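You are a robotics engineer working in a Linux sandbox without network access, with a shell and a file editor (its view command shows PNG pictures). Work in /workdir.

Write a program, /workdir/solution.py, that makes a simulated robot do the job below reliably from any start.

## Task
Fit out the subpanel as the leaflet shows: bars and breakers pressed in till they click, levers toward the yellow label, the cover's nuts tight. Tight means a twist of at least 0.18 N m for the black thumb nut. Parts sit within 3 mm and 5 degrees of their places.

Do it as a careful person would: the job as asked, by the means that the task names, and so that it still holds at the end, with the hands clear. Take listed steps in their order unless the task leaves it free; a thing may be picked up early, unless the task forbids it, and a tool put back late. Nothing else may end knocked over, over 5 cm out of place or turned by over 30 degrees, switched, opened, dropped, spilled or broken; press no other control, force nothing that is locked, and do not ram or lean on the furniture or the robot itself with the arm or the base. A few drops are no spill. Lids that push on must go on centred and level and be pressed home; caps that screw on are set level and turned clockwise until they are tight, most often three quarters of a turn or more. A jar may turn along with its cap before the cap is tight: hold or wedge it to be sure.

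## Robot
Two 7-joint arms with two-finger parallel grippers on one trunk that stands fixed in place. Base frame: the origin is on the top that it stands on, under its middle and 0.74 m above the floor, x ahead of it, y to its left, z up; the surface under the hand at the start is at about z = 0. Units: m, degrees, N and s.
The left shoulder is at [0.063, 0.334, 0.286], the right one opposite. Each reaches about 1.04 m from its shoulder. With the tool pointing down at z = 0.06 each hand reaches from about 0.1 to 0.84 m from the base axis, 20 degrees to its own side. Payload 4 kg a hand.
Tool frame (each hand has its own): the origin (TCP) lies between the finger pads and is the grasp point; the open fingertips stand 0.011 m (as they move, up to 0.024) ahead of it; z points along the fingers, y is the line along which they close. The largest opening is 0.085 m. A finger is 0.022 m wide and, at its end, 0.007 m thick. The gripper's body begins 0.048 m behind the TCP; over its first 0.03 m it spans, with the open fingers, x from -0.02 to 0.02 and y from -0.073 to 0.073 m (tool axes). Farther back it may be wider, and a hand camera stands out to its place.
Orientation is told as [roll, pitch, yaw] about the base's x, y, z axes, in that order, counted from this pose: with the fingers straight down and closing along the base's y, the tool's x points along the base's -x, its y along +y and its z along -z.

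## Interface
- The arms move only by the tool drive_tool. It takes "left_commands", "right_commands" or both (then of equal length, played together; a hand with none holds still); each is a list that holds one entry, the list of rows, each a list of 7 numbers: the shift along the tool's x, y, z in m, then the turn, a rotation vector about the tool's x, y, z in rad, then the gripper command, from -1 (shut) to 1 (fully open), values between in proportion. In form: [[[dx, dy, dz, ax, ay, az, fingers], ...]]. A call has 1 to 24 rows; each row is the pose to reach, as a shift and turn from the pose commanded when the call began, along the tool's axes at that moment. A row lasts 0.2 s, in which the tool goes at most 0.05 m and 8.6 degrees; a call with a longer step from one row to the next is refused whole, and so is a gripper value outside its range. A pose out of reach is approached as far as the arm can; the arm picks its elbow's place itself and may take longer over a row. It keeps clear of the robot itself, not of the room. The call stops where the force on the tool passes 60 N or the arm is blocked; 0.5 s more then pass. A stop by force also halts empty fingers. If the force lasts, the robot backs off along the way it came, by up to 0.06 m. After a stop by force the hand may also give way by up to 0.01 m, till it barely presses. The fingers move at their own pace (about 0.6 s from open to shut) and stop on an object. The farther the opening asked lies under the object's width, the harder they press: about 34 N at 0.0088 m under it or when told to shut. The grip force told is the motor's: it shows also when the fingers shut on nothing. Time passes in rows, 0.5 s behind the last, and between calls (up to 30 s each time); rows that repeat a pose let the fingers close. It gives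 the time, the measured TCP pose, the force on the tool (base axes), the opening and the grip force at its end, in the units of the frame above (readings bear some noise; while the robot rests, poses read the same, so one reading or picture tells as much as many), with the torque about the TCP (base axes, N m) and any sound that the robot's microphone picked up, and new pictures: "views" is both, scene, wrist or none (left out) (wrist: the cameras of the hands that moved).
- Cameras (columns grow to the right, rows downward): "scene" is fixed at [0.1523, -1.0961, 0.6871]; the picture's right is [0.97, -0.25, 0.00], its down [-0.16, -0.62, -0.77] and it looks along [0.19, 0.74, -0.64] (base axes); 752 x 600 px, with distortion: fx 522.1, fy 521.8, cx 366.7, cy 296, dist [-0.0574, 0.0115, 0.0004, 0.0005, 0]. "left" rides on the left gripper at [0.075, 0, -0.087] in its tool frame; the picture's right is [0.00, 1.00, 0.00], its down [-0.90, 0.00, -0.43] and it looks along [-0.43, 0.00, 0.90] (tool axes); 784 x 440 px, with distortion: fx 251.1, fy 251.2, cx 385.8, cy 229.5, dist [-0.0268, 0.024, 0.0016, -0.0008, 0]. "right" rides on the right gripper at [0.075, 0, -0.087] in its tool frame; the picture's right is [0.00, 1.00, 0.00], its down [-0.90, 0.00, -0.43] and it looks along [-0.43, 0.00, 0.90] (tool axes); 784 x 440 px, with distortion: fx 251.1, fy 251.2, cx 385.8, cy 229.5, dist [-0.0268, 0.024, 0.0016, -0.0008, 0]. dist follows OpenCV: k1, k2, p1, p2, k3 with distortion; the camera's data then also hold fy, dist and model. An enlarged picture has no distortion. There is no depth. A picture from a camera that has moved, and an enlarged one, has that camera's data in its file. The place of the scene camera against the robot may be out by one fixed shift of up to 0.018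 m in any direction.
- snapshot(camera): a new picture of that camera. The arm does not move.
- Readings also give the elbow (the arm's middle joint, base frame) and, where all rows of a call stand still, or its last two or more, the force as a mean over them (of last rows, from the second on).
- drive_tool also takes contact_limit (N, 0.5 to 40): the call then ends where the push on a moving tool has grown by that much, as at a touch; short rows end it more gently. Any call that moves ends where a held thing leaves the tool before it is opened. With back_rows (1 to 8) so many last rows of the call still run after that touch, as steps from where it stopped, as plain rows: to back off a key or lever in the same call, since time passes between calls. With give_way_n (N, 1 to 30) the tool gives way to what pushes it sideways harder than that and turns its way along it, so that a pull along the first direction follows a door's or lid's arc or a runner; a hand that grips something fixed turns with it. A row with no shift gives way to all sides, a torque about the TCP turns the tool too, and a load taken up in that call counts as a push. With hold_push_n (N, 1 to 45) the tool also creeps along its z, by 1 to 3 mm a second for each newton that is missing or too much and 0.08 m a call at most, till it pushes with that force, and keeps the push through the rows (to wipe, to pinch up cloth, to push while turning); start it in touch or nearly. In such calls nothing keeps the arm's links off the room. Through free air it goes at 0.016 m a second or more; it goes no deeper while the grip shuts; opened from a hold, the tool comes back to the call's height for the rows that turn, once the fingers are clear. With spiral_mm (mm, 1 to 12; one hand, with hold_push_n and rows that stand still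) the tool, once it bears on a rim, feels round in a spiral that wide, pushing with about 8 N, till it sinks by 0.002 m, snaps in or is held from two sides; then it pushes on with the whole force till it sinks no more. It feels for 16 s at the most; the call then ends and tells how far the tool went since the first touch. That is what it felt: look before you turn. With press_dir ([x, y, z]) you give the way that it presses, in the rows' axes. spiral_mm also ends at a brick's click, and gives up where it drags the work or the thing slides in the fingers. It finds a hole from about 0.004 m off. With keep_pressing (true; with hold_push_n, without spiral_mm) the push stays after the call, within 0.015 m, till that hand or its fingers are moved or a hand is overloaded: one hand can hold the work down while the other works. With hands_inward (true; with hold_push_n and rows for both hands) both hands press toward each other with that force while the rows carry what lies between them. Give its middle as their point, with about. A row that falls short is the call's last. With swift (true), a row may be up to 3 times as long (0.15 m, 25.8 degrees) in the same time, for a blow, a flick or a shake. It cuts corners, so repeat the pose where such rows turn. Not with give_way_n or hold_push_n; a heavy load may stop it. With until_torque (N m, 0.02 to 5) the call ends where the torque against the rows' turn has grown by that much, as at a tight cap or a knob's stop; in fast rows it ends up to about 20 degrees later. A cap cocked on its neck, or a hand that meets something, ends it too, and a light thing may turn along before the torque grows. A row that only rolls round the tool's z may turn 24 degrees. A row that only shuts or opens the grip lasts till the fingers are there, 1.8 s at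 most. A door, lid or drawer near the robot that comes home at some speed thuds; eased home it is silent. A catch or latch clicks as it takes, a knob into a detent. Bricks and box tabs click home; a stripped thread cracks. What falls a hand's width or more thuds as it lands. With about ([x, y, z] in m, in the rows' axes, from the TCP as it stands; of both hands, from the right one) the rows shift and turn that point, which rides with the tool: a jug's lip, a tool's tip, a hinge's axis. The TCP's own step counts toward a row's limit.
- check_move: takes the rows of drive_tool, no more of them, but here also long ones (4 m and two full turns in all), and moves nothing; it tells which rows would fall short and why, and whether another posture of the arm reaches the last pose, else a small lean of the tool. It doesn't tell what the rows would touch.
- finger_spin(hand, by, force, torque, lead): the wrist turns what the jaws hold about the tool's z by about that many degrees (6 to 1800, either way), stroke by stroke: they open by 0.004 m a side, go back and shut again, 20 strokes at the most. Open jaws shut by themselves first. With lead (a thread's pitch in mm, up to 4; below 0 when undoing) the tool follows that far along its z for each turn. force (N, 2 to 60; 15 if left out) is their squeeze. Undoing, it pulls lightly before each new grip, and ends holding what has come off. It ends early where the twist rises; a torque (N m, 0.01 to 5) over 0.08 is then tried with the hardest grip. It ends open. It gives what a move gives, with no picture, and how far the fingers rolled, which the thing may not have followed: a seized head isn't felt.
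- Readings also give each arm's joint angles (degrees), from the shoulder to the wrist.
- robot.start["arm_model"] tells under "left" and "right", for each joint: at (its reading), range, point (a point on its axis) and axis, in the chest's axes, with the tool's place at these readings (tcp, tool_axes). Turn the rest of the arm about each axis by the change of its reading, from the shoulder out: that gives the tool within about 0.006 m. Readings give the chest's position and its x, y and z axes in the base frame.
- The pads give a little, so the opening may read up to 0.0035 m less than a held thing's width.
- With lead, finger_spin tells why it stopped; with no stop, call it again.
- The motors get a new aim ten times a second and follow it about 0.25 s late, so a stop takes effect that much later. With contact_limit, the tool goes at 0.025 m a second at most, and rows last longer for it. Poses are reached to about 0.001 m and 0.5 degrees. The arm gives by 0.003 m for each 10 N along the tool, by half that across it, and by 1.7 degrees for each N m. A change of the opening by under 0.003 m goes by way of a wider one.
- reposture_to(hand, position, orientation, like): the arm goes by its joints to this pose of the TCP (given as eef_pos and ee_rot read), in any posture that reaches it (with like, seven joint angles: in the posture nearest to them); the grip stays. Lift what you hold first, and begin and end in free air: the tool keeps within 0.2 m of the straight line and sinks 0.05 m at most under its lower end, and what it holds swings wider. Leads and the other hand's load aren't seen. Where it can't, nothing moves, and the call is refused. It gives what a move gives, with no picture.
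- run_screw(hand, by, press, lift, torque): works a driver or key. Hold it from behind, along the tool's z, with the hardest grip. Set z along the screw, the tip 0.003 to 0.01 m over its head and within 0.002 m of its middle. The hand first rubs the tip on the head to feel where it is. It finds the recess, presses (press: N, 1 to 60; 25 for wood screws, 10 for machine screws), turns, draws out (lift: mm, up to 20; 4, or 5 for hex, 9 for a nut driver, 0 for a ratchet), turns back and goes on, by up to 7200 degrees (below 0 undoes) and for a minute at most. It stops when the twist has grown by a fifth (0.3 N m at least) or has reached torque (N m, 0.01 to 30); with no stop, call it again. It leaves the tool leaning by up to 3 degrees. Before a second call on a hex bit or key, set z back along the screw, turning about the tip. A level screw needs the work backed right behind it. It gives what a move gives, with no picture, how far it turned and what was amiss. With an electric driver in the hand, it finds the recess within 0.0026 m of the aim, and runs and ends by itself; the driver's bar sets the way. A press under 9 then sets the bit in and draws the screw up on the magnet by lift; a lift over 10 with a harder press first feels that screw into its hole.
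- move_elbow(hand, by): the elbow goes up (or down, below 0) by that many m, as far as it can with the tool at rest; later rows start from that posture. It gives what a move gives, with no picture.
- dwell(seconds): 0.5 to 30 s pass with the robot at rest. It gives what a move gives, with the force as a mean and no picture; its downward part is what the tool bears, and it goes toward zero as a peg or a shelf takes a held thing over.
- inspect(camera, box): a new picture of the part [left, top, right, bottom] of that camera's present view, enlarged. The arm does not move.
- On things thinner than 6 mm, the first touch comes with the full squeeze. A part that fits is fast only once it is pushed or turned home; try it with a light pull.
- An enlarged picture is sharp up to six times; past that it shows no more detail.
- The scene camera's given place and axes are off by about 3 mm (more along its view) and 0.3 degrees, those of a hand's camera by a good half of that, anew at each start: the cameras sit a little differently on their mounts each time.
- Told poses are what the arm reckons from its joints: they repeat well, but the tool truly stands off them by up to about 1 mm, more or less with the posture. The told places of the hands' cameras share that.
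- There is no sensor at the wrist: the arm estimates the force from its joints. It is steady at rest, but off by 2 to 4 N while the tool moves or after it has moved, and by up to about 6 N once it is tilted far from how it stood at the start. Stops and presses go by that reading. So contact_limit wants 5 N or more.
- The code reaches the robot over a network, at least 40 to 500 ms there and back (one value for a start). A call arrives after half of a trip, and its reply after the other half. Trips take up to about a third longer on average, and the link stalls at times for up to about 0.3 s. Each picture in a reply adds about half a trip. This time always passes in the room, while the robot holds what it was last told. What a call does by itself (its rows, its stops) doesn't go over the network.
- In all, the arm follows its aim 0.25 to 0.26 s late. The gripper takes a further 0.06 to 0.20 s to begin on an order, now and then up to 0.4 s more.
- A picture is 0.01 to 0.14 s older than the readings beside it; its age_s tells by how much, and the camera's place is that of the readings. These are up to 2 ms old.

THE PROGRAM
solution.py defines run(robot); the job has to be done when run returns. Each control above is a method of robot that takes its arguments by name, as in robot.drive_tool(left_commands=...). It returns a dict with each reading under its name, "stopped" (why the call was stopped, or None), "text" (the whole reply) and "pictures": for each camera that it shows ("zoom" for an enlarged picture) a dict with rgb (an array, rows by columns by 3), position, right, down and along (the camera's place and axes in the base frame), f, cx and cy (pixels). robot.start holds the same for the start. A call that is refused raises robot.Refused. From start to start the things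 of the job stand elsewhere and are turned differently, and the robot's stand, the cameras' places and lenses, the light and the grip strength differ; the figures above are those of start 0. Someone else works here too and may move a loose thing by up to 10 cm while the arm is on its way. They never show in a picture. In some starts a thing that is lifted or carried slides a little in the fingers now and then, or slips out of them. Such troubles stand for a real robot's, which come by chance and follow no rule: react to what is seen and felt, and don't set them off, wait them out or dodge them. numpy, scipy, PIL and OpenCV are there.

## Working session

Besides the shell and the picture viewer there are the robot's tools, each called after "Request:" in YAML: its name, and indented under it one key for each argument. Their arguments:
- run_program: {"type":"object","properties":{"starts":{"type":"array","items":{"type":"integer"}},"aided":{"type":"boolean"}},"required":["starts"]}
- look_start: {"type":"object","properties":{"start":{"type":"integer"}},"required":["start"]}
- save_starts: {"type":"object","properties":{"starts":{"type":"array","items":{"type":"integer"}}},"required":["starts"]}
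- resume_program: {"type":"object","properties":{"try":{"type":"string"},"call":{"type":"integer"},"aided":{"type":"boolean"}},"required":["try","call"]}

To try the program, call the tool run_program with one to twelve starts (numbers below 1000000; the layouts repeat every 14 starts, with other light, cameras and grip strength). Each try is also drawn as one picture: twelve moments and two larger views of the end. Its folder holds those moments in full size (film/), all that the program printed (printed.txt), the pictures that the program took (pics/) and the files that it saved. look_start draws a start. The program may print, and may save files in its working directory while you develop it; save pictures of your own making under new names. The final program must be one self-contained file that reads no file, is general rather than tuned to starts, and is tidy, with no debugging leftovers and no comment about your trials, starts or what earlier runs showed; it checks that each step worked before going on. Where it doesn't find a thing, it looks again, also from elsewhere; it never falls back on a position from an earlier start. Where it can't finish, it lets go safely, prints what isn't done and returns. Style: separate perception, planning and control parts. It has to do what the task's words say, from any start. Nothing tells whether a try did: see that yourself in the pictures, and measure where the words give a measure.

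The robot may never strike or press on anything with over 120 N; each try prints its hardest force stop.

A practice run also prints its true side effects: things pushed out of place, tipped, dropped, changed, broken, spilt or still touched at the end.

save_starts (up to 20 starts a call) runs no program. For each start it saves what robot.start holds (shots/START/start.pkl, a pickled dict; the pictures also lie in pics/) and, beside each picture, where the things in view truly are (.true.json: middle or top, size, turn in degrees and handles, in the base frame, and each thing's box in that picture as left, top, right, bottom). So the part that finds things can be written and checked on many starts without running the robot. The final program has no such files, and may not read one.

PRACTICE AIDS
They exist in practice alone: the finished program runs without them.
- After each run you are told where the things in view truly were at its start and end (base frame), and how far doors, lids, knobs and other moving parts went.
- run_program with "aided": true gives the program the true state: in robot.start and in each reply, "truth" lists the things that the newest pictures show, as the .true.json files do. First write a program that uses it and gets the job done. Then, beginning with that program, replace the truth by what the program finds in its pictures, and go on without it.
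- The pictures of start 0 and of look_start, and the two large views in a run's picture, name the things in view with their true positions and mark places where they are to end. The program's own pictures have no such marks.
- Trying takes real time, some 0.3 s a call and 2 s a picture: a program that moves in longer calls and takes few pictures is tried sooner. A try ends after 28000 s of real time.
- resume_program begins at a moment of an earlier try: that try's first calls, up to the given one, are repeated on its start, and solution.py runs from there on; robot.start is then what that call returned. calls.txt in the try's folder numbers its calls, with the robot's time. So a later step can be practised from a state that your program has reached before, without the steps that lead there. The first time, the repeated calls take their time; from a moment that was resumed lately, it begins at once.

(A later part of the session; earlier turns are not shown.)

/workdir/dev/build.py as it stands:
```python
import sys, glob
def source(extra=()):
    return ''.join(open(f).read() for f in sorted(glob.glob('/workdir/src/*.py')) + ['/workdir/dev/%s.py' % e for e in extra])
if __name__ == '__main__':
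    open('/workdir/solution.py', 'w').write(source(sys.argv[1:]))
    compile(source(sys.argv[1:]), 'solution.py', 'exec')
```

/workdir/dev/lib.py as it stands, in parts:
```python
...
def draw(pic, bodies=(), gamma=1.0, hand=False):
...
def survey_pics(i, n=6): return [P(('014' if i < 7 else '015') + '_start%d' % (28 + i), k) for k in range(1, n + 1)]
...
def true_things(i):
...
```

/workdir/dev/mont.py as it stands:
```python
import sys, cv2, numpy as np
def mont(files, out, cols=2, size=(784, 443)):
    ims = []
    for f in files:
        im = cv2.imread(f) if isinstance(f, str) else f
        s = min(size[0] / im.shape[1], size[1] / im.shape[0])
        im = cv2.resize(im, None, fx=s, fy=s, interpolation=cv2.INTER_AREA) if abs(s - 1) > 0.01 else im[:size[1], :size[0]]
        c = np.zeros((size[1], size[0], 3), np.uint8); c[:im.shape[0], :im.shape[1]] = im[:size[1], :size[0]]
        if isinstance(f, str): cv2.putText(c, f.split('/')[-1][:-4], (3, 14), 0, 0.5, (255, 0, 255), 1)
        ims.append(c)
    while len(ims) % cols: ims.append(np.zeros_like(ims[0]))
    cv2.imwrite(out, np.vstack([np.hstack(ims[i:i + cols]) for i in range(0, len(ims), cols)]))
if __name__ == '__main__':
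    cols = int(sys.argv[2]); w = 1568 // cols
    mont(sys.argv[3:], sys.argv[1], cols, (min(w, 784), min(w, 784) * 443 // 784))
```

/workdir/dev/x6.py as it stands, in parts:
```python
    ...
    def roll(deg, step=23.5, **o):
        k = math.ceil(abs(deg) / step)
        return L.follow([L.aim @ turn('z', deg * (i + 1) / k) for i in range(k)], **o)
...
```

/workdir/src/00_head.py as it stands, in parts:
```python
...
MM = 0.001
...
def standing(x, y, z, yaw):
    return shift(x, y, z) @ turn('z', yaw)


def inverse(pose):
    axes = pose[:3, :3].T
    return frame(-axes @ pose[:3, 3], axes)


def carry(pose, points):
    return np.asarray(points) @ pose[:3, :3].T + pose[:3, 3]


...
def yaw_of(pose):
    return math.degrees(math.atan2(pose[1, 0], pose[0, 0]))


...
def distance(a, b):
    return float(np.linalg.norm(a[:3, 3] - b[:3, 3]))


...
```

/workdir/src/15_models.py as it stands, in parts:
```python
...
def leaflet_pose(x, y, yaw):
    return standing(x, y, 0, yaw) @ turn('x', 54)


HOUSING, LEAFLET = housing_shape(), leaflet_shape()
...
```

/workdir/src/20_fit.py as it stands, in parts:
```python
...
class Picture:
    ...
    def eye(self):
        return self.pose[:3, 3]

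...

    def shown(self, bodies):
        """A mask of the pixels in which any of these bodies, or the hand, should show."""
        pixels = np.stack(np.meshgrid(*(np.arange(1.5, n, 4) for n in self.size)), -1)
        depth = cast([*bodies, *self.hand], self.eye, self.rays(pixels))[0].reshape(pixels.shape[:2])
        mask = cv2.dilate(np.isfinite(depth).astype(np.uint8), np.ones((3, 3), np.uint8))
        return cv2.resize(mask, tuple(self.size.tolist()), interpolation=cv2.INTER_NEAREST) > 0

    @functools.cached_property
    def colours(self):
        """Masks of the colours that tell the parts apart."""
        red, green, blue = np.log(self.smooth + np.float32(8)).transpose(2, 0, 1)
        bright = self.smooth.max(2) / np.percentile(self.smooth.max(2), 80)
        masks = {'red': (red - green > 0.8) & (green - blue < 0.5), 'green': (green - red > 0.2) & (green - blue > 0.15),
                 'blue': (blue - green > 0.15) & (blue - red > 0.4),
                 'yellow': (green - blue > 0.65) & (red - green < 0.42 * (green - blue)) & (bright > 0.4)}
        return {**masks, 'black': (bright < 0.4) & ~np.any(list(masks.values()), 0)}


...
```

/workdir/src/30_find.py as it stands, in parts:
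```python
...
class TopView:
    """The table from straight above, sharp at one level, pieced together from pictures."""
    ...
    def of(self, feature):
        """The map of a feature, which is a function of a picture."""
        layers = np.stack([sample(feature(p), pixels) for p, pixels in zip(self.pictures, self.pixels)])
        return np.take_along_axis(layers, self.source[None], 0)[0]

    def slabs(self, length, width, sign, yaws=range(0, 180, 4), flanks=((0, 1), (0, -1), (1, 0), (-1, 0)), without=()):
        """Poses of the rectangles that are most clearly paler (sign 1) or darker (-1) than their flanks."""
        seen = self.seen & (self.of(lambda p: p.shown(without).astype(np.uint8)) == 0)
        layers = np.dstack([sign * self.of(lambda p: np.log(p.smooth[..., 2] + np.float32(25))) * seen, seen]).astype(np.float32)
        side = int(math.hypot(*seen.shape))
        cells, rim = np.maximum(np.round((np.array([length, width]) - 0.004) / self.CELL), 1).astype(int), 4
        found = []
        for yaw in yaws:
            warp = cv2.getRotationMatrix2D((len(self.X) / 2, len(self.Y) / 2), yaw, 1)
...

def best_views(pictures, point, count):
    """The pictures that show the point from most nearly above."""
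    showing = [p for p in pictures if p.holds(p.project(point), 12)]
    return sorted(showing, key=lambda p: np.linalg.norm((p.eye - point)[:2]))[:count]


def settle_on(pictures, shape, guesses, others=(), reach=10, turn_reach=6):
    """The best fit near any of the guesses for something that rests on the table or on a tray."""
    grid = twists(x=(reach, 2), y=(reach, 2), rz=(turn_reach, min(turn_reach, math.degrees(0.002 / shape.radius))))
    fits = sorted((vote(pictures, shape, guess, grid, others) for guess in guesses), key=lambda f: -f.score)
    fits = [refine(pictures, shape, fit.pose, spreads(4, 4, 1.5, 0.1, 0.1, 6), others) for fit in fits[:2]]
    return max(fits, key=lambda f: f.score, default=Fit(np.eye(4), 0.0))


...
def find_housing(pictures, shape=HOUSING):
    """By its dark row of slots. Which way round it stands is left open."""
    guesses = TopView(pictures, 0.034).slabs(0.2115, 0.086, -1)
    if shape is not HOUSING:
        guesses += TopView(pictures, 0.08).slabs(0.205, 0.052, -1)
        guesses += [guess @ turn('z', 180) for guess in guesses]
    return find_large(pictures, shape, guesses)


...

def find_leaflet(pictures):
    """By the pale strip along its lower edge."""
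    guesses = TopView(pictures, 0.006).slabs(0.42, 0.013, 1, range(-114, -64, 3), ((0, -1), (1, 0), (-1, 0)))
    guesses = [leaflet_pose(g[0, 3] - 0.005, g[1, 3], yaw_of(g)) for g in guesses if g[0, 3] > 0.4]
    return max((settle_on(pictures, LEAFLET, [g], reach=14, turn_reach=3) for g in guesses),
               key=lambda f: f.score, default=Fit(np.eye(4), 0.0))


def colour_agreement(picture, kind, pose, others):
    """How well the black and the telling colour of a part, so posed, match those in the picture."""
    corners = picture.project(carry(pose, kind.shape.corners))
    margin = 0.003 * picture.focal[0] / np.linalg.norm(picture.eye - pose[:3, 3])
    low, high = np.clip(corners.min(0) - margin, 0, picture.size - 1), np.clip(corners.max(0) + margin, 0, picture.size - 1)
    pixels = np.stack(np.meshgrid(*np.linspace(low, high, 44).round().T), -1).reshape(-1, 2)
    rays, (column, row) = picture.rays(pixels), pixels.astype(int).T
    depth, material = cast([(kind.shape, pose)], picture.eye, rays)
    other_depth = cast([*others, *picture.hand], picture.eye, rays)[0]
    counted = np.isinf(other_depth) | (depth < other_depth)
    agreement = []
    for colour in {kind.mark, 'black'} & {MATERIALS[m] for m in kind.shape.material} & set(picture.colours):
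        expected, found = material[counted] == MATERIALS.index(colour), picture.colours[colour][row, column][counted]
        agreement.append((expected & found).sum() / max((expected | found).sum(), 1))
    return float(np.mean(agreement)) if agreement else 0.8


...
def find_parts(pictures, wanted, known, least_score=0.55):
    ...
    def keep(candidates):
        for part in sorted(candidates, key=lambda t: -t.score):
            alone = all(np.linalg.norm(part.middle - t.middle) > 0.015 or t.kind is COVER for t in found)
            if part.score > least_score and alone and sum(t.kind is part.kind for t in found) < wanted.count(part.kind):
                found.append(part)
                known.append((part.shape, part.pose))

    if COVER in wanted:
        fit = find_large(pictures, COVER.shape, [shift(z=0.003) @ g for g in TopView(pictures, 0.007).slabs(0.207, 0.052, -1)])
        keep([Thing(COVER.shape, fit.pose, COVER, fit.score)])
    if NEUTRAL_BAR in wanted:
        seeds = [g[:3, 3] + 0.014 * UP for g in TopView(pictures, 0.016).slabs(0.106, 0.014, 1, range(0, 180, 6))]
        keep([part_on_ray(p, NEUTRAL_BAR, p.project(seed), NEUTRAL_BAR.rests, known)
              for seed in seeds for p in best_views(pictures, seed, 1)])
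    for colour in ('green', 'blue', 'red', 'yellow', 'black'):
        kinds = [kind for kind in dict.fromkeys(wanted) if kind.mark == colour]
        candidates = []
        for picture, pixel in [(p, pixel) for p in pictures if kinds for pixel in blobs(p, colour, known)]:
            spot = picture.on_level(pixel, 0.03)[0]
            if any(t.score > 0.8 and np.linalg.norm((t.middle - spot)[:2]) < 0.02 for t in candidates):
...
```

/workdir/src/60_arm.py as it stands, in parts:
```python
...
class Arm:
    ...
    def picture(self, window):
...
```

```bash
cd /workdir; cat dev/lib.py dev/t_find.py dev/x_survey.py dev/rec.py dev/xp.py; ls runs/014_start28 runs/014_start28/*/ | head -60
```

```text
import sys, pickle, glob, json, time
sys.path.insert(0, '/workdir/dev')
from build import source
from mont import mont
exec(compile(source(), 'solution', 'exec'))
def loadp(f, fix=None):
    d = pickle.load(open(f, 'rb'))
    d['rgb'] = cv2.imdecode(d['jpg'], 1)[..., ::-1].copy()
    p = Picture(d, d['fix'] if fix is None else fix, [(gripper_shape(round(d['width'] / MM), camera=False, pad=1.5), d['tool'])])
    p.tool = d['tool']; p.side = d['side']; p.width = d['width']; p.name = f
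    return p
def rundir(key): return sorted(glob.glob('/workdir/runs/*%s' % key))[-1] if not key[0].isdigit() else sorted(glob.glob('/workdir/runs/%s*' % key))[-1]
def P(key, n, fix=None): return loadp('%s/p%03d.pkl' % (rundir(key), n), fix)
def draw(pic, bodies=(), gamma=1.0, hand=False):
    im = (255 * (pic.rgb[..., ::-1] / 255.) ** gamma).astype(np.uint8).copy()
    for i, (shape, pose) in enumerate(bodies):
        o = Outline(pic, shape, pose, [b for j, b in enumerate(bodies) if j != i])
        for p in o.pixels: cv2.circle(im, tuple(np.round(p * 8).astype(int)), 8, (0, 255, 0), -1, cv2.LINE_AA, 3)
    if hand:
        u, v = np.meshgrid(np.arange(0, 784, 2), np.arange(0, im.shape[0], 2))
        m = np.isfinite(cast(pic.hand, pic.eye, pic.rays(np.stack([u, v], -1).reshape(-1, 2)))[0]).reshape(u.shape).astype(np.uint8)
        for c in cv2.findContours(m, cv2.RETR_LIST, cv2.CHAIN_APPROX_NONE)[0]: cv2.polylines(im, [c * 2], True, (255, 0, 255))
    cv2.putText(im, pic.name.split('/')[-1][:-4], (3, 14), 0, 0.5, (255, 0, 255), 1)
    return im
def fmt(P):
    return '[%.1f %.1f %.1f | %s]' % (*(P[:3, 3] * 1000), ' '.join('%.2f' % v for v in Rotation.from_matrix(P[:3, :3]).as_euler('xyz', degrees=True)))
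def truth(i):
    seen = {}
    for c in ['scene', 'left', 'right']:
        for t in json.load(open(f'/workdir/shots/{i % 14}/pics/000_{c}.true.json'))['things']:
            if 'size' in t: seen[(t['name'], tuple(t['centre']))] = t
    return list(seen.values())
def start(i): return pickle.load(open(f'/workdir/shots/{i % 14}/start.pkl', 'rb'))
def down(x, y, z, yaw): return standing(x, y, z, yaw) @ frame(axes=TOOL_DOWN)
def survey_pics(i, n=6): return [P(('014' if i < 7 else '015') + '_start%d' % (28 + i), k) for k in range(1, n + 1)]
NAMES = {'green double breaker': DOUBLE, 'red breaker': RED, 'yellow breaker': YELLOW, 'blue breaker': BLUE, 'white neutral bar': NEUTRAL_BAR,
         'green ground bar': GROUND_BAR, 'cable grommet': GROMMET, 'black thumb nut': NUT, 'subpanel cover': COVER}
EXTRA = {10: [('black thumb nut', (0.155, 0.088, 0.011), 174)]}
def true_things(i):
    parts, housing = [], None
    for t in truth(i):
        x, y, z = t['centre']
        if t['name'] == 'subpanel housing': housing = Thing(HOUSING, standing(x, y, 0, t['yaw']))
        if t['name'] in NAMES:
            k = NAMES[t['name']]
            pose = standing(x, y, 0.004 if z - t['size'][2] / 2 > 0.0025 else 0, t['yaw'])
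            if t.get('tilt', 0) > 30: pose = standing(x, y, 0.004 if t['tilt'] < 60 else 0, t['yaw']) @ k.rests[1 if t['tilt'] < 60 else 2]
            th = Thing(k.shape, pose, k); th.tilt = t.get('tilt', 0)
            if not any(distance(th.pose, o.pose) < 0.002 and o.kind is k for o in parts): parts.append(th)
    return housing, parts
import sys; sys.path.insert(0, '/workdir/dev')
from lib import *
for i in [int(a) for a in sys.argv[1:]]:
    pics = survey_pics(i); H, parts = true_things(i)
    t0 = time.time()
    h = find_housing(pics); l = find_leaflet(pics); t1 = time.time()
    d = inverse(H.pose) @ h.pose
    print(i, 'housing %.2f err %.1f yaw %.1f label %.2f | leaflet %.2f' % (h.score, np.linalg.norm(d[:2, 3]) / MM, yaw_of(d), label_evidence(pics, H.pose), l.score), carry(l.pose, LEAFLET.middle).round(3), round(yaw_of(l.pose)), '%.1fs' % (t1 - t0))
    found = find_parts(pics, [k for k, _ in STEPS], [(HOUSING, h.pose), (LEAFLET, l.pose)])
    out = []
    for t in parts:
        m = [f for f in found if np.linalg.norm((f.middle - t.middle)[:2]) < 0.012 and f.kind is t.kind]
        if not m: out.append('MISSING %s %s' % (t.kind.name, t.middle.round(3))); continue
        f = m[0]; found.remove(f)
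        dy = (yaw_of(f.pose) - yaw_of(t.pose) + 180) % 360 - 180
        if t.kind.turns != (0,): dy = (dy + 90) % 180 - 90
        if t.kind is NUT: dy = 0
        bad = abs(dy) > 5 or abs(tilt_of(f.pose) - t.tilt) > 10 or np.linalg.norm((f.middle - t.middle)[:2]) > 0.005
        out.append('%s%.2f' % (t.kind.name[:2] + t.kind.name[-1], f.score) + (' (BAD dy %.0f tilt %.0f/%.0f d %.1f)' % (dy, tilt_of(f.pose), t.tilt, np.linalg.norm((f.middle - t.middle)[:2]) / MM) if bad else ''))
    print('   ', ' '.join(out), *['EXTRA %s %s %.2f' % (f.kind.name, f.middle.round(3), f.score) for f in found], '%.1fs' % (time.time() - t1))

def run(robot):
    t0 = time.time()
    arms = [Arm(robot, 'left'), Arm(robot, 'right')]
    pl = Planner(Table(), arms)
    def go(a, T):
        q = a.chain.solve(T) if T.shape == (4, 4) else T
        for s in pl.route(a, q):
            a.reposture(s)
            for b in arms: b.reply = a.reply
        if np.abs(a.joints - q).max() > 0.1: print(np.degrees(q).round(), np.degrees(a.joints).round())
    arms2 = sorted(arms, key=lambda a: abs(a.pose[1, 3]))
    for a in arms2:
        go(a, pointing_down(0.32, a.outward * 0.60, 0.34, -90 * a.outward))
    for a in arms2[::-1]:
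        for x, y in [(0.32, 0.60), (0.34, 0.35), (0.32, 0.09)]:
            go(a, pointing_down(x, a.outward * y, 0.34, -90 * a.outward))
            a.follow([a.aim])
            a.picture([392 - 255, 0, 392 + 255, 286])
        if a is arms2[1]: go(a, pl.parking[a])
    a = arms2[0]
    go(a, standing(0.36, a.outward * 0.05, 0.33, 0) @ turn('y', -30) @ pointing_down(0, 0, 0, 0))
    a.picture([392 - 300, 0, 392 + 300, 336])
    print(_t, time.time() - t0)

import pickle, time
_n = [0]
_t = {}
_pic0 = Arm.picture
def _picture(self, window):
    t0 = time.time()
    p = _pic0(self, window)
    _t['pic'] = _t.get('pic', 0) + time.time() - t0
    _n[0] += 1
    p.number = _n[0]
    with open('p%03d.pkl' % _n[0], 'wb') as f:
        pickle.dump(dict(jpg=cv2.imencode('.webp', p.rgb[..., ::-1], [cv2.IMWRITE_WEBP_QUALITY, 96])[1], position=p.told[:3, 3], right=p.told[:3, 0], down=p.told[:3, 1], along=p.told[:3, 2], f=p.focal[0], cx=p.centre[0], cy=p.centre[1], fix=p.fix.copy(), tool=p.tool, width=self.width, side=self.side, time=self.reply['time_s']), f)
    return p
Arm.picture = _picture
_call0 = Arm.call
def _call(self, control, **a):
    t0 = time.time()
    try:
        return _call0(self, control, **a)
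    finally:
        _t['call'] = _t.get('call', 0) + time.time() - t0
        _t['n'] = _t.get('n', 0) + 1
Arm.call = _call
def fmt(P):
    return '[%.1f %.1f %.1f | %s]' % (*(P[:3, 3] * 1000), ' '.join('%.2f' % v for v in Rotation.from_matrix(P[:3, :3]).as_euler('xyz', degrees=True)))
def said(arm):
    keep = [l for l in arm.reply['text'].split('\n') if not l.startswith(('left' if arm.side == 'right' else 'right', 'chest')) and 'elbow' not in l and 'joints allow' not in l]
    return ' ; '.join(keep).replace(arm.side + '_', '')
def jpath(arm, target, n=16):
    q0 = arm.joints; q1 = arm.chain.solve(target)
    ps = [arm.chain.forward(q0 + (q1 - q0) * s)[0] for s in np.linspace(0, 1, n + 1)[1:-1]]
    ok = arm.move(*ps, target, rest=1)
    print('  go', arm.side, np.degrees(q1).round(), np.degrees(arm.joints).round(), arm.stopped, arm.reply['time_s'])
def down(x, y, z, yaw): return standing(x, y, z, yaw) @ frame(axes=TOOL_DOWN)

FLAT = spreads(5, 5, 0.3, 0.1, 0.1, 5)
def jump(arm, T):
    q = arm.chain.solve(T)
    if q is None: print('NO IK', fmt(T)); return arm.move(T)
    d = np.degrees(q - arm.joints)
    if abs(d[6]) > np.abs(d[:6]).max() + 30:
        q0 = arm.joints.copy(); n = math.ceil(abs(d[6]) / 22)
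        s = np.sign(arm.chain.forward(q0)[2][6] @ arm.pose[:3, 2])
        arm.follow([arm.aim @ turn('z', s * d[6] * (i + 1) / n) for i in range(n)])
    t0 = arm.reply['time_s']
    arm.call('reposture_to', hand=arm.side, position=T[:3, 3].tolist(), orientation=Rotation.from_matrix(T[:3, :3] @ TOOL_DOWN).as_euler('xyz', degrees=True).tolist(), like=np.degrees(q).tolist())
    arm.aim = T
    if arm.stopped or np.abs(arm.joints - q).max() > 0.3: print('  jump', np.degrees(q).round(), np.degrees(arm.joints).round(), arm.stopped)
def corners(shape, pose):
    lo, hi = shape.low.min(0), shape.high.max(0)
    return carry(pose, np.array(list(itertools.product(*zip(lo, hi)))))
def calibrate(arm, H, views):
    pics = []
    for x, y, yaw in views:
        jump(arm, down(x, y, 0.24, yaw)); arm.move(arm.aim, rest=1)
        pics.append(arm.look(corners(HOUSING, H)))
    f = vote(pics[:1], HOUSING, H, twists(x=(6, 1), y=(6, 1), rz=(2, 0.5)))
    f = refine(pics, HOUSING, f.pose, spreads(5, 5, 0.01, 0.01, 0.01, 3), reaches=(4, 3, 2, 1, 0.7, 0.6), camera_spread=spreads(2, 2, 3, 0.3, 0.3, 0.3))
    print('calib', arm.side, fmt(f.pose), round(f.score, 2), (arm.camera_fix[:3] / MM).round(2), np.degrees(arm.camera_fix[3:]).round(2))
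    return f.pose
def brief(arm, ref=None):
    r = arm.reply; s = arm.side
    extra = {k: v for k, v in r.items() if not k.startswith(('left', 'right', 'chest', 'text', 'pictures', 'time_s', 'truth', 'stops so far', 'stopped in')) and v is not None}
    extra.update({k: v for k, v in r.items() if k.startswith(s) and not any(w in k for w in ('eef_pos', 'ee_rot', 'force', 'torque', 'width', 'joint', 'elbow'))})
    p = arm.pose if ref is None else inverse(ref) @ arm.pose
    return '%s F%s T%s w%.1f g%.0f %s' % (fmt(p), r.get(s + '_mean force', r[s + '_force']), r[s + '_ft_torque'], arm.width / MM, r[s + '_finger_force'], extra)
def pick(arm, shape, pose, yaw, width, floor, at=(0, 0), slack=0.012):
    def grasp(pose): return pose @ standing(at[0], at[1], floor + fingertip(width), yaw) @ frame(axes=TOOL_DOWN)
    arm.opening = min(FULL_OPENING, width + slack)
    jump(arm, shift(z=0.11) @ grasp(pose)); arm.move(arm.aim, rest=2)
    pic = arm.look(corners(shape, pose), 0.012)
    f = vote([pic], shape, pose, twists(x=(6, 1), y=(6, 1), rz=(4, 1)))
    f = refine([pic], shape, f.pose, FLAT)
    print('seen', pic.number, fmt(f.pose), round(f.score, 2))
    G = grasp(f.pose)
    arm.move(shift(z=0.02) @ G); arm.move(G, contact_limit=8, rest=1)
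    print(' down', brief(arm, G))
    arm.set_fingers(0.0)
    print(' shut', brief(arm, G))
    hold = inverse(arm.pose) @ f.pose
    arm.move(shift(z=0.13) @ G)
    print(' up', brief(arm, shift(z=0.13) @ G))
    return hold
def inhand(arm, shape, hold, others=(), pts=None):
    P = arm.pose @ hold
    pic = arm.look(corners(shape, P) if pts is None else carry(P, pts), 0.006)
    f = refine([pic], shape, P, spreads(2, 2, 1, 1, 1, 1), others)
    print('in hand', pic.number, fmt(inverse(P) @ f.pose), round(f.score, 2), f.count, (f.spread[:3] / MM).round(2), np.degrees(f.spread[3:]).round(2))
    return inverse(arm.pose) @ f.pose
def over(arm, shape, hold, seat, H, h):
    jump(arm, shift(z=0.10) @ seat @ inverse(hold))
    arm.settle(shift(z=h) @ seat @ inverse(hold))
    hold = inhand(arm, shape, hold)
    pic = arm.picture([130, 20, 654, 314])
    f = refine([pic], HOUSING, H, spreads(2, 2, 1, 0.1, 0.1, 1), [(shape, arm.pose @ hold)])
    print('housing', pic.number, fmt(inverse(H) @ f.pose), round(f.score, 2), f.count)
    return hold, f.pose @ inverse(H) @ seat
def probe(arm, T, zs, limit=45):
    for z in zs:
        arm.follow([shift(z=z * MM) @ T] * 3)
        print('  z', z, brief(arm, T))
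        if arm.stopped or abs(arm.reading('force')[2]) > limit: break
def resumed(robot, n):
    s0 = pickle.load(open('/workdir/shots/%d/start.pkl' % n, 'rb'))
    cur = dict(robot.start); robot.start = {**s0, **{k: v for k, v in cur.items() if k != 'pictures'}}
def press(arm, T, limit, deep=0.012):
    arm.move(shift(z=-deep) @ T, step=0.0016, contact_limit=limit)
    print(' press', limit, brief(arm, T)[:150], arm.reply.get('heard'))
runs/014_start28:
calls.txt
film
film.png
p001.pkl
p002.pkl
p003.pkl
p004.pkl
p005.pkl
p006.pkl
p007.pkl
pics
printed.txt
solution.py

runs/014_start28/film/:
00_0s.png
01_5s.png
02_5s.png
03_10s.png
04_16s.png
05_22s.png
06_22s.png
07_30s.png
08_37s.png
09_55s.png
10_55s.png
11_55s.png

runs/014_start28/pics/:
000_left.json
000_left.png
000_right.json
000_right.png
000_scene.json
000_scene.png
009_zoom.json
009_zoom.png
013_zoom.json
013_zoom.png
016_zoom.json
016_zoom.png
022_zoom.json
022_zoom.png
026_zoom.json
026_zoom.png
029_zoom.json
029_zoom.png
032_zoom.json
032_zoom.png
```

View /workdir/start0/pics/000_scene.png

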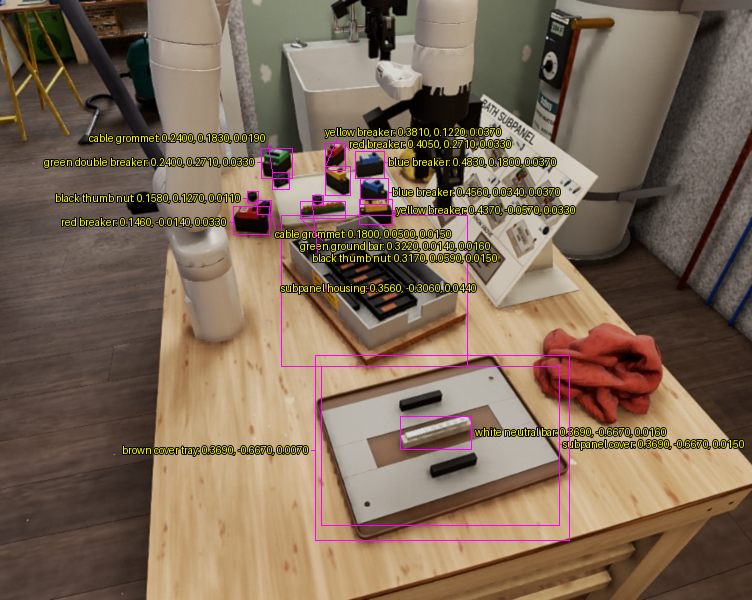

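```bash
cd /workdir; cat dev/mont.py; cat > /tmp/v.py <<'E'
import sys; sys.path.insert(0, '/workdir/dev')
from lib import *
i=int(sys.argv[1])
pics=survey_pics(i,7)
ims=[draw(p) for p in pics]
print([ (p.side,p.tool[:3,3].round(2).tolist()) for p in pics])
rows=[np.hstack(ims[k:k+2]) if k+1<len(ims) else np.hstack([ims[k],0*ims[k]]) for k in range(0,len(ims),2)]
cv2.imwrite('/tmp/a.png',np.vstack(rows))
E
rm -f /tmp/a.png; python3 /tmp/v.py 4
```

```text
import sys, cv2, numpy as np
def mont(files, out, cols=2, size=(784, 443)):
    ims = []
    for f in files:
        im = cv2.imread(f) if isinstance(f, str) else f
        s = min(size[0] / im.shape[1], size[1] / im.shape[0])
        im = cv2.resize(im, None, fx=s, fy=s, interpolation=cv2.INTER_AREA) if abs(s - 1) > 0.01 else im[:size[1], :size[0]]
        c = np.zeros((size[1], size[0], 3), np.uint8); c[:im.shape[0], :im.shape[1]] = im[:size[1], :size[0]]
        if isinstance(f, str): cv2.putText(c, f.split('/')[-1][:-4], (3, 14), 0, 0.5, (255, 0, 255), 1)
        ims.append(c)
    while len(ims) % cols: ims.append(np.zeros_like(ims[0]))
    cv2.imwrite(out, np.vstack([np.hstack(ims[i:i + cols]) for i in range(0, len(ims), cols)]))
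if __name__ == '__main__':
    cols = int(sys.argv[2]); w = 1568 // cols
    mont(sys.argv[3:], sys.argv[1], cols, (min(w, 784), min(w, 784) * 443 // 784))
[('right', [0.32, -0.6, 0.34]), ('right', [0.34, -0.35, 0.34]), ('right', [0.32, -0.09, 0.34]), ('left', [0.32, 0.6, 0.34]), ('left', [0.34, 0.35, 0.34]), ('left', [0.32, 0.09, 0.34]), ('left', [0.36, 0.05, 0.33])]
```

View /tmp/a.png

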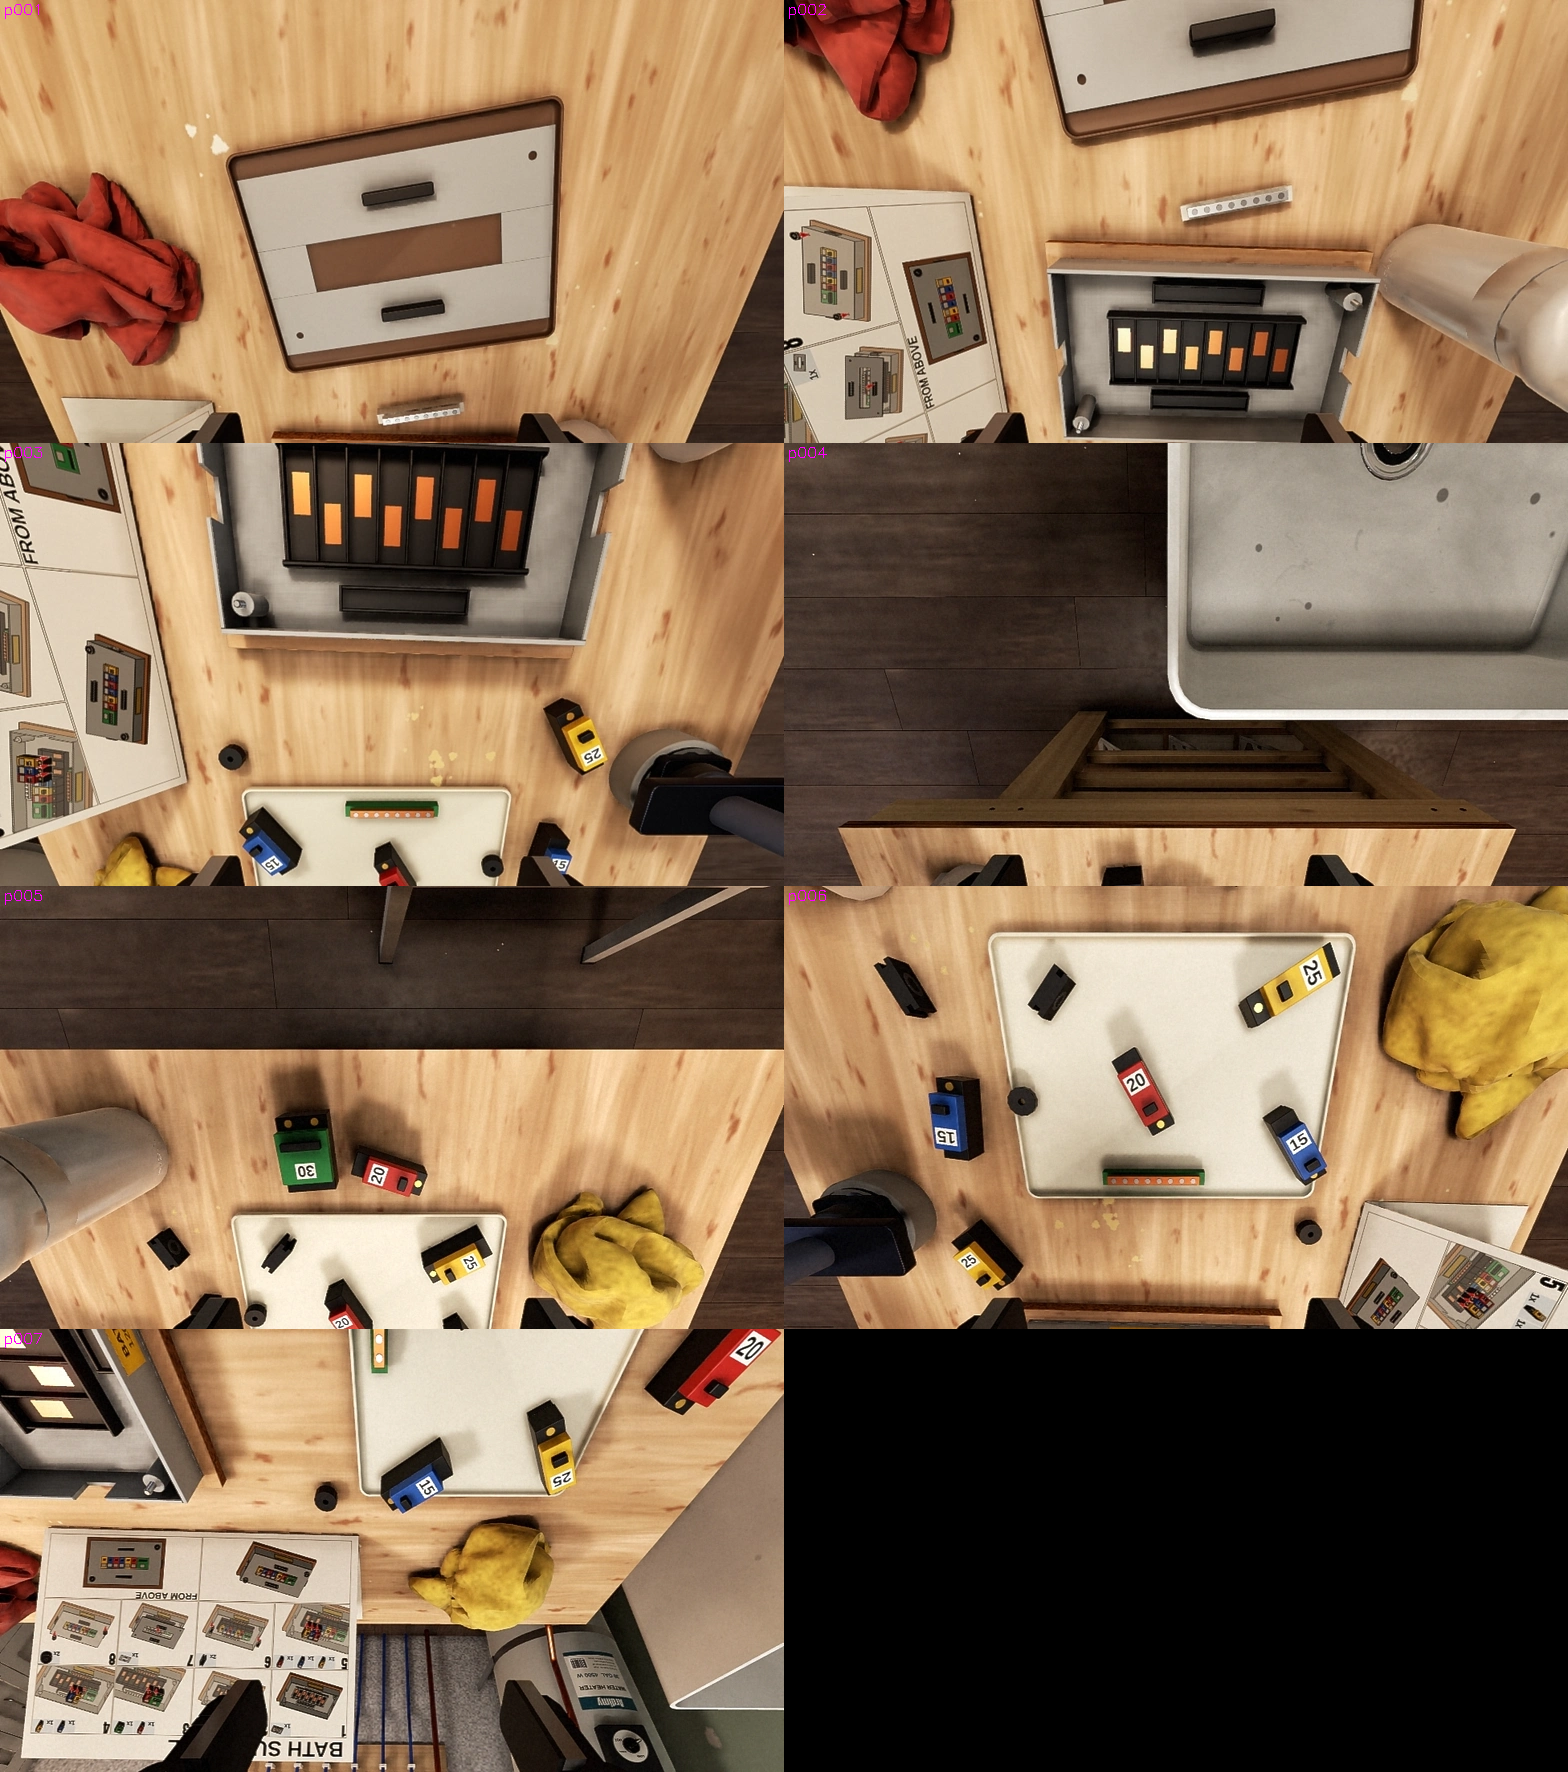

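```bash
cd /workdir; cat > /tmp/v.py <<'E'
import sys; sys.path.insert(0, '/workdir/dev')
from lib import *
ims=[]
for i in range(14):
    pics=survey_pics(i,6)
    tv=TopView(pics,0.01)
    f=tv.of(lambda p: np.log(p.smooth[...,2]+np.float32(8))-np.log(p.smooth[...,0]+np.float32(8)))
    ims.append((np.clip((f+1.0)/1.1,0,1)*255*tv.seen).astype(np.uint8)[::-1])
cv2.imwrite('/tmp/a.png',np.vstack([np.hstack(ims[:7]),np.hstack(ims[7:])]))
E
rm -f /tmp/a.png; python3 /tmp/v.py 4
```

```text
(no output)
```

View /tmp/a.png

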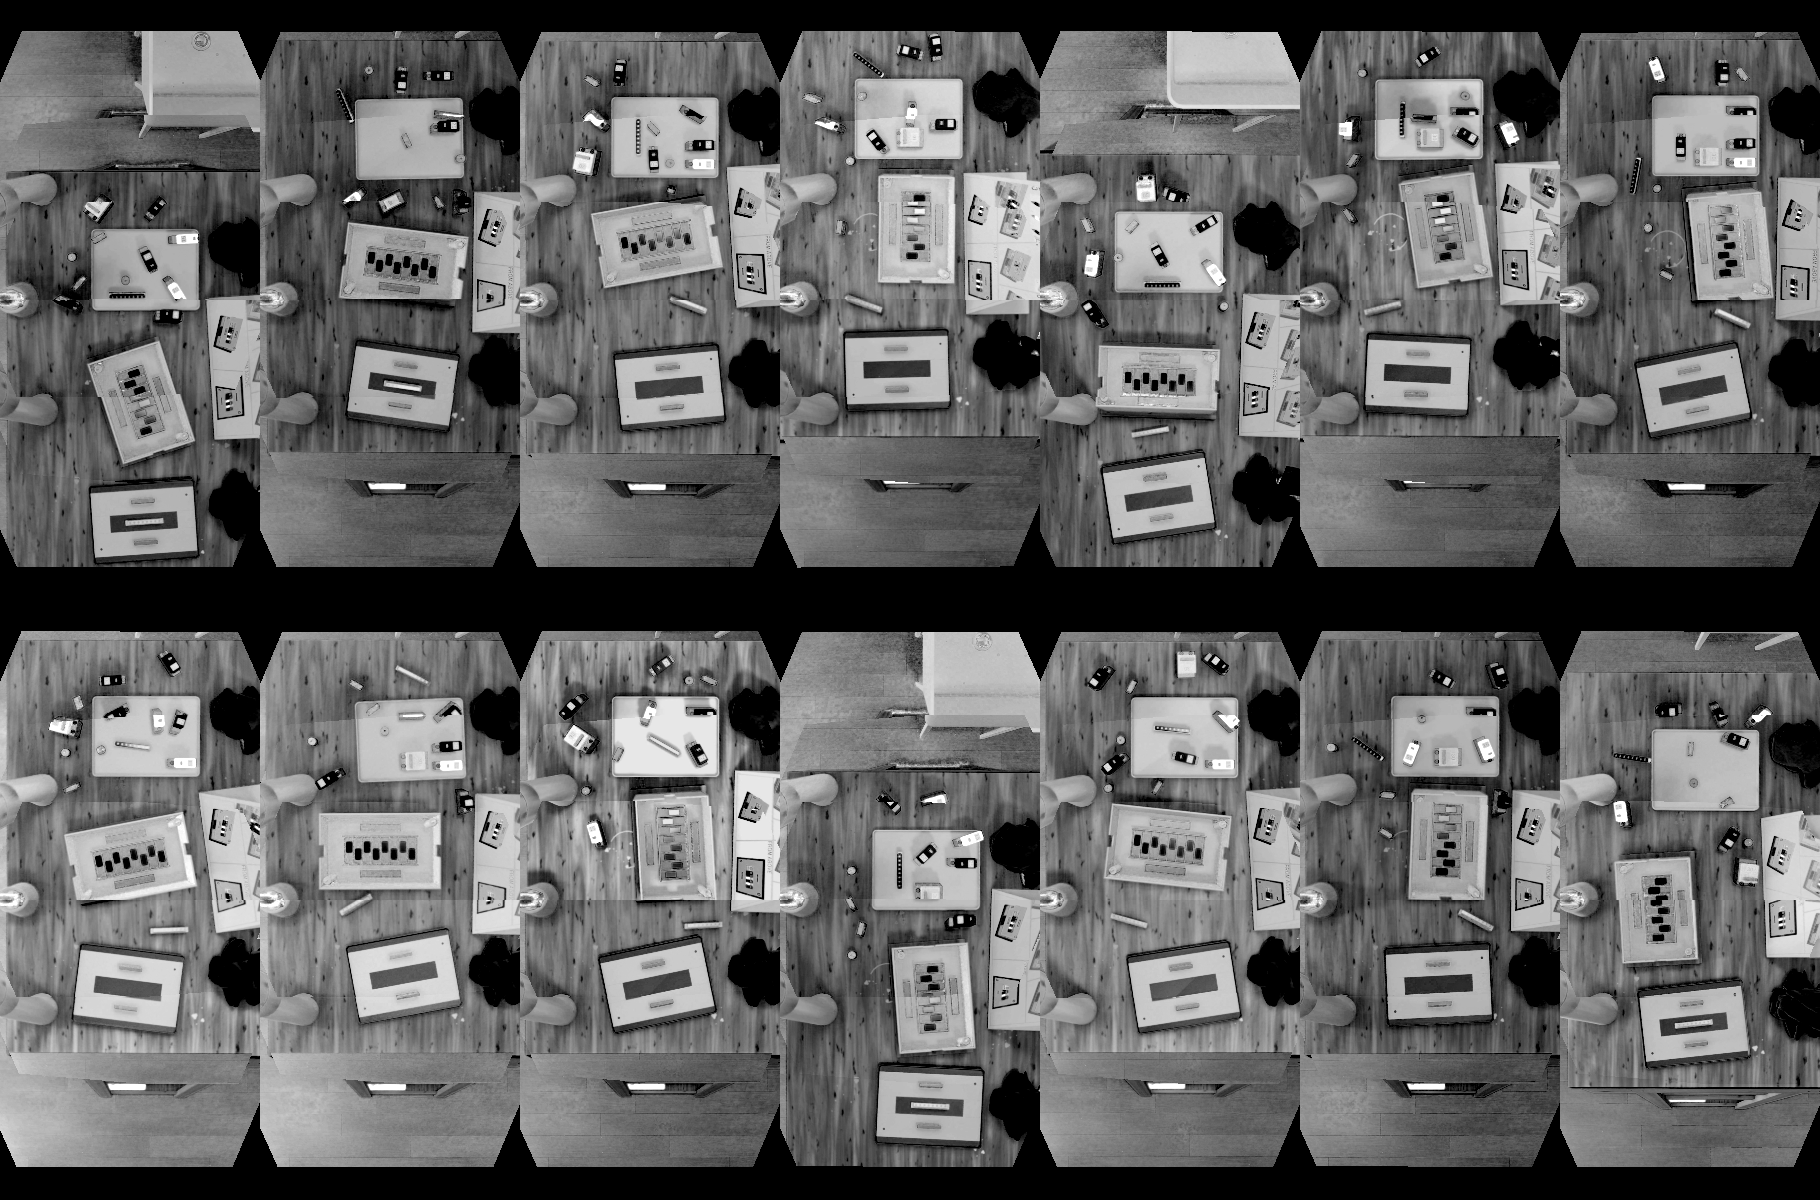

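```bash
cd /workdir; python3 - <<'E'
import re
s=open('src/30_find.py').read()
a=s.index("    def slabs(self"); b=s.index("def best_views")
s=s[:a]+'''    def slabs(self, feature, length, width, yaws=range(0, 180, 4), flanks=((0, 1), (0, -1), (1, 0), (-1, 0)), without=()):
        """Poses of the rectangles in which a feature stands most clearly higher than on their flanks."""
        seen = self.seen & (self.of(lambda p: p.shown(without).astype(np.uint8)) == 0)
        layers = np.dstack([self.of(feature) * seen, seen]).astype(np.float32)
        side = int(math.hypot(*seen.shape))
        cells, rim = np.maximum(np.round((np.array([length, width]) - 0.004) / self.CELL), 1).astype(int), 4
        found = []
        for yaw in yaws:
            warp = cv2.getRotationMatrix2D((len(self.X) / 2, len(self.Y) / 2), yaw, 1)
            warp[:, 2] += (side - np.array(seen.shape[::-1])) / 2
            turned = cv2.warpAffine(layers, warp, (side, side))

            def mean(size, least_seen):
                total = cv2.blur(turned, tuple(size.tolist()))
                return np.where(total[..., 1] > least_seen, total[..., 0] / np.maximum(total[..., 1], 0.01), np.nan)

            around = [mean(np.array([rim, cells[1]]), 0.2), mean(np.array([cells[0], rim]), 0.2)]
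            inside, steps = mean(cells, 0.6), []
            for flank in flanks:
                offset = np.array(flank) * ((cells + rim) // 2 + 2)
                steps.append(inside - np.roll(around[abs(flank[1])], -offset[::-1], (0, 1)))
            steps = np.clip(np.nan_to_num(steps), -0.1, 0.8)
            score = cv2.blur((steps.min(0) + steps.mean(0)).astype(np.float32), (3, 3))
            for _ in range(3):
                _, best, _, peak = cv2.minMaxLoc(score)
                cv2.circle(score, peak, 15, -1, -1)
                x, y = cv2.invertAffineTransform(warp) @ (*peak, 1) * self.CELL + (self.X[0], self.Y[0])
                found.append((best, standing(x, y, 0, yaw)))
        poses = []
        for _, pose in sorted(found, key=lambda f: -f[0]):
            if all(distance(pose, p) > 0.03 for p in poses):
                poses.append(pose)
        return poses[:4]


def paleness(picture):
    """High on white and grey, low on wood."""
    return picture.logs[2] - picture.logs[0]


def darkness(picture):
    """High on dark areas, with the bright specks in them closed."""
    size = round(0.02 * picture.focal[0] / picture.eye[2]) | 1
    return cv2.morphologyEx(-np.log(picture.smooth[..., 2] + np.float32(25)), cv2.MORPH_CLOSE, np.ones((size, size), np.uint8))


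'''+s[b:]
s=s.replace("TopView(pictures, 0.034).slabs(0.2115, 0.086, -1)","TopView(pictures, 0.034).slabs(darkness, 0.2115, 0.086)")
s=s.replace("TopView(pictures, 0.08).slabs(0.205, 0.052, -1)","TopView(pictures, 0.08).slabs(darkness, 0.205, 0.052)")
s=s.replace("TopView(pictures, 0.007).slabs(0.207, 0.052, -1)","TopView(pictures, 0.007).slabs(darkness, 0.207, 0.052, without=known)")
s=s.replace("TopView(pictures, 0.016).slabs(0.106, 0.014, 1, range(0, 180, 6))","TopView(pictures, 0.016).slabs(paleness, 0.106, 0.014, range(0, 180, 6), without=known[:2])")
a=s.index("def find_leaflet"); b=s.index("def colour_agreement")
s=s[:a]+'''def find_leaflet(pictures, known):
    """By the pale strip along its lower edge."""
    guesses = TopView(pictures, 0.008).slabs(paleness, 0.42, 0.02, range(-114, -64, 2), ((0, -1),), known)
    guesses = [leaflet_pose(*carry(g, (0, -0.012, 0))[:2], yaw_of(g)) for g in guesses if g[0, 3] > 0.42]
    return [settle_on(pictures, LEAFLET, [g], known, reach=14, turn_reach=3) for g in guesses], guesses


'''+s[b:]
open('src/30_find.py','w').write(s)
s=open('src/20_fit.py').read()
s=s.replace('''    @functools.cached_property
    def colours(self):
        """Masks of the colours that tell the parts apart."""
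        red, green, blue = np.log(self.smooth + np.float32(8)).transpose(2, 0, 1)
''','''    @functools.cached_property
    def logs(self):
        return np.ascontiguousarray(np.log(self.smooth + np.float32(8)).transpose(2, 0, 1))

    @functools.cached_property
    def colours(self):
        """Masks of the colours that tell the parts apart."""
        red, green, blue = self.logs
''')
open('src/20_fit.py','w').write(s)
E
cat > /tmp/v.py <<'E'
import sys; sys.path.insert(0, '/workdir/dev')
from lib import *
L={2:(0.674,0.197,0),3:(0.59,0.168,-89),4:(0.639,-0.199,-92),5:(0.628,0.198,-88),6:(0.689,0.152,-91),7:(0.659,0.124,-82),10:(0.666,-0.181,-92),11:(0.673,0.124,-86),13:(0.649,0.04,-88)}
for i in range(14):
    pics=survey_pics(i,6); H,_=true_things(i)
    h=find_housing(pics); d=inverse(H.pose)@h.pose
    fits,gs=find_leaflet(pics,[(HOUSING,h.pose)])
    print(i,'%.2f %.1f'%(h.score,np.linalg.norm(d[:2,3])/MM),L.get(i),[('%.2f'%f.score,carry(g,LEAFLET.middle)[:2].round(3).tolist(),carry(f.pose,LEAFLET.middle)[:2].round(3).tolist(),round(yaw_of(f.pose))) for f,g in zip(fits,gs)])
E
OMP_NUM_THREADS=1 python3 /tmp/v.py
```

```text
0 0.93 1.8 None [('0.22', [0.793, -0.064], [0.797, -0.054], -98)]
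1 0.16 378.5 None [('0.81', [0.675, 0.112], [0.682, 0.114], -91), ('0.15', [0.793, -0.088], [0.801, -0.096], -79), ('0.55', [0.677, 0.157], [0.683, 0.167], -91), ('0.13', [0.787, -0.034], [0.79, -0.03], -82)]
2 0.19 459.0 (0.674, 0.197, 0) [('0.29', [0.794, -0.045], [0.803, -0.04], -85), ('0.28', [0.79, -0.0], [0.8, -0.007], -85), ('0.14', [0.794, -0.091], [0.807, -0.103], -81), ('0.59', [0.671, 0.194], [0.674, 0.192], -86)]
3 0.14 68.9 (0.59, 0.168, -89) [('0.18', [0.795, -0.01], [0.782, 0.002], -87), ('0.19', [0.778, -0.092], [0.79, -0.102], -67)]
4 0.13 318.2 (0.639, -0.199, -92) []
5 0.13 233.4 (0.628, 0.198, -88) []
6 0.17 464.1 (0.689, 0.152, -91) []
7 0.13 404.5 (0.659, 0.124, -82) [('0.25', [0.792, -0.097], [0.799, -0.091], -81), ('0.70', [0.658, 0.12], [0.665, 0.118], -82), ('0.23', [0.787, -0.052], [0.794, -0.067], -81), ('0.59', [0.663, 0.073], [0.672, 0.063], -82)]
8 0.93 2.3 None [('0.78', [0.679, 0.103], [0.684, 0.108], -91), ('0.19', [0.793, -0.088], [0.799, -0.102], -79), ('0.53', [0.677, 0.148], [0.685, 0.16], -91), ('0.59', [0.677, 0.055], [0.683, 0.043], -91)]
9 0.17 40.9 None [('0.19', [0.793, -0.067], [0.804, -0.074], -82), ('0.20', [0.79, -0.022], [0.796, -0.02], -82), ('0.26', [0.738, 0.306], [0.725, 0.291], -115), ('0.52', [0.678, 0.172], [0.682, 0.178], -91)]
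10 0.26 333.2 (0.666, -0.181, -92) []
11 0.15 314.4 (0.673, 0.124, -86) [('0.17', [0.786, -0.086], [0.793, -0.081], -82), ('0.13', [0.778, -0.038], [0.788, -0.052], -82)]
12 0.13 48.1 None [('0.75', [0.669, 0.116], [0.677, 0.117], -91), ('0.49', [0.672, 0.164], [0.678, 0.172], -91), ('0.19', [0.792, -0.097], [0.806, -0.082], -82), ('0.39', [0.673, 0.212], [0.678, 0.2], -91)]
13 0.62 1.6 (0.649, 0.04, -88) [('0.55', [0.647, 0.04], [0.652, 0.04], -87), ('0.16', [0.787, -0.222], [0.8, -0.23], -79), ('0.39', [0.645, 0.088], [0.651, 0.076], -87)]
```

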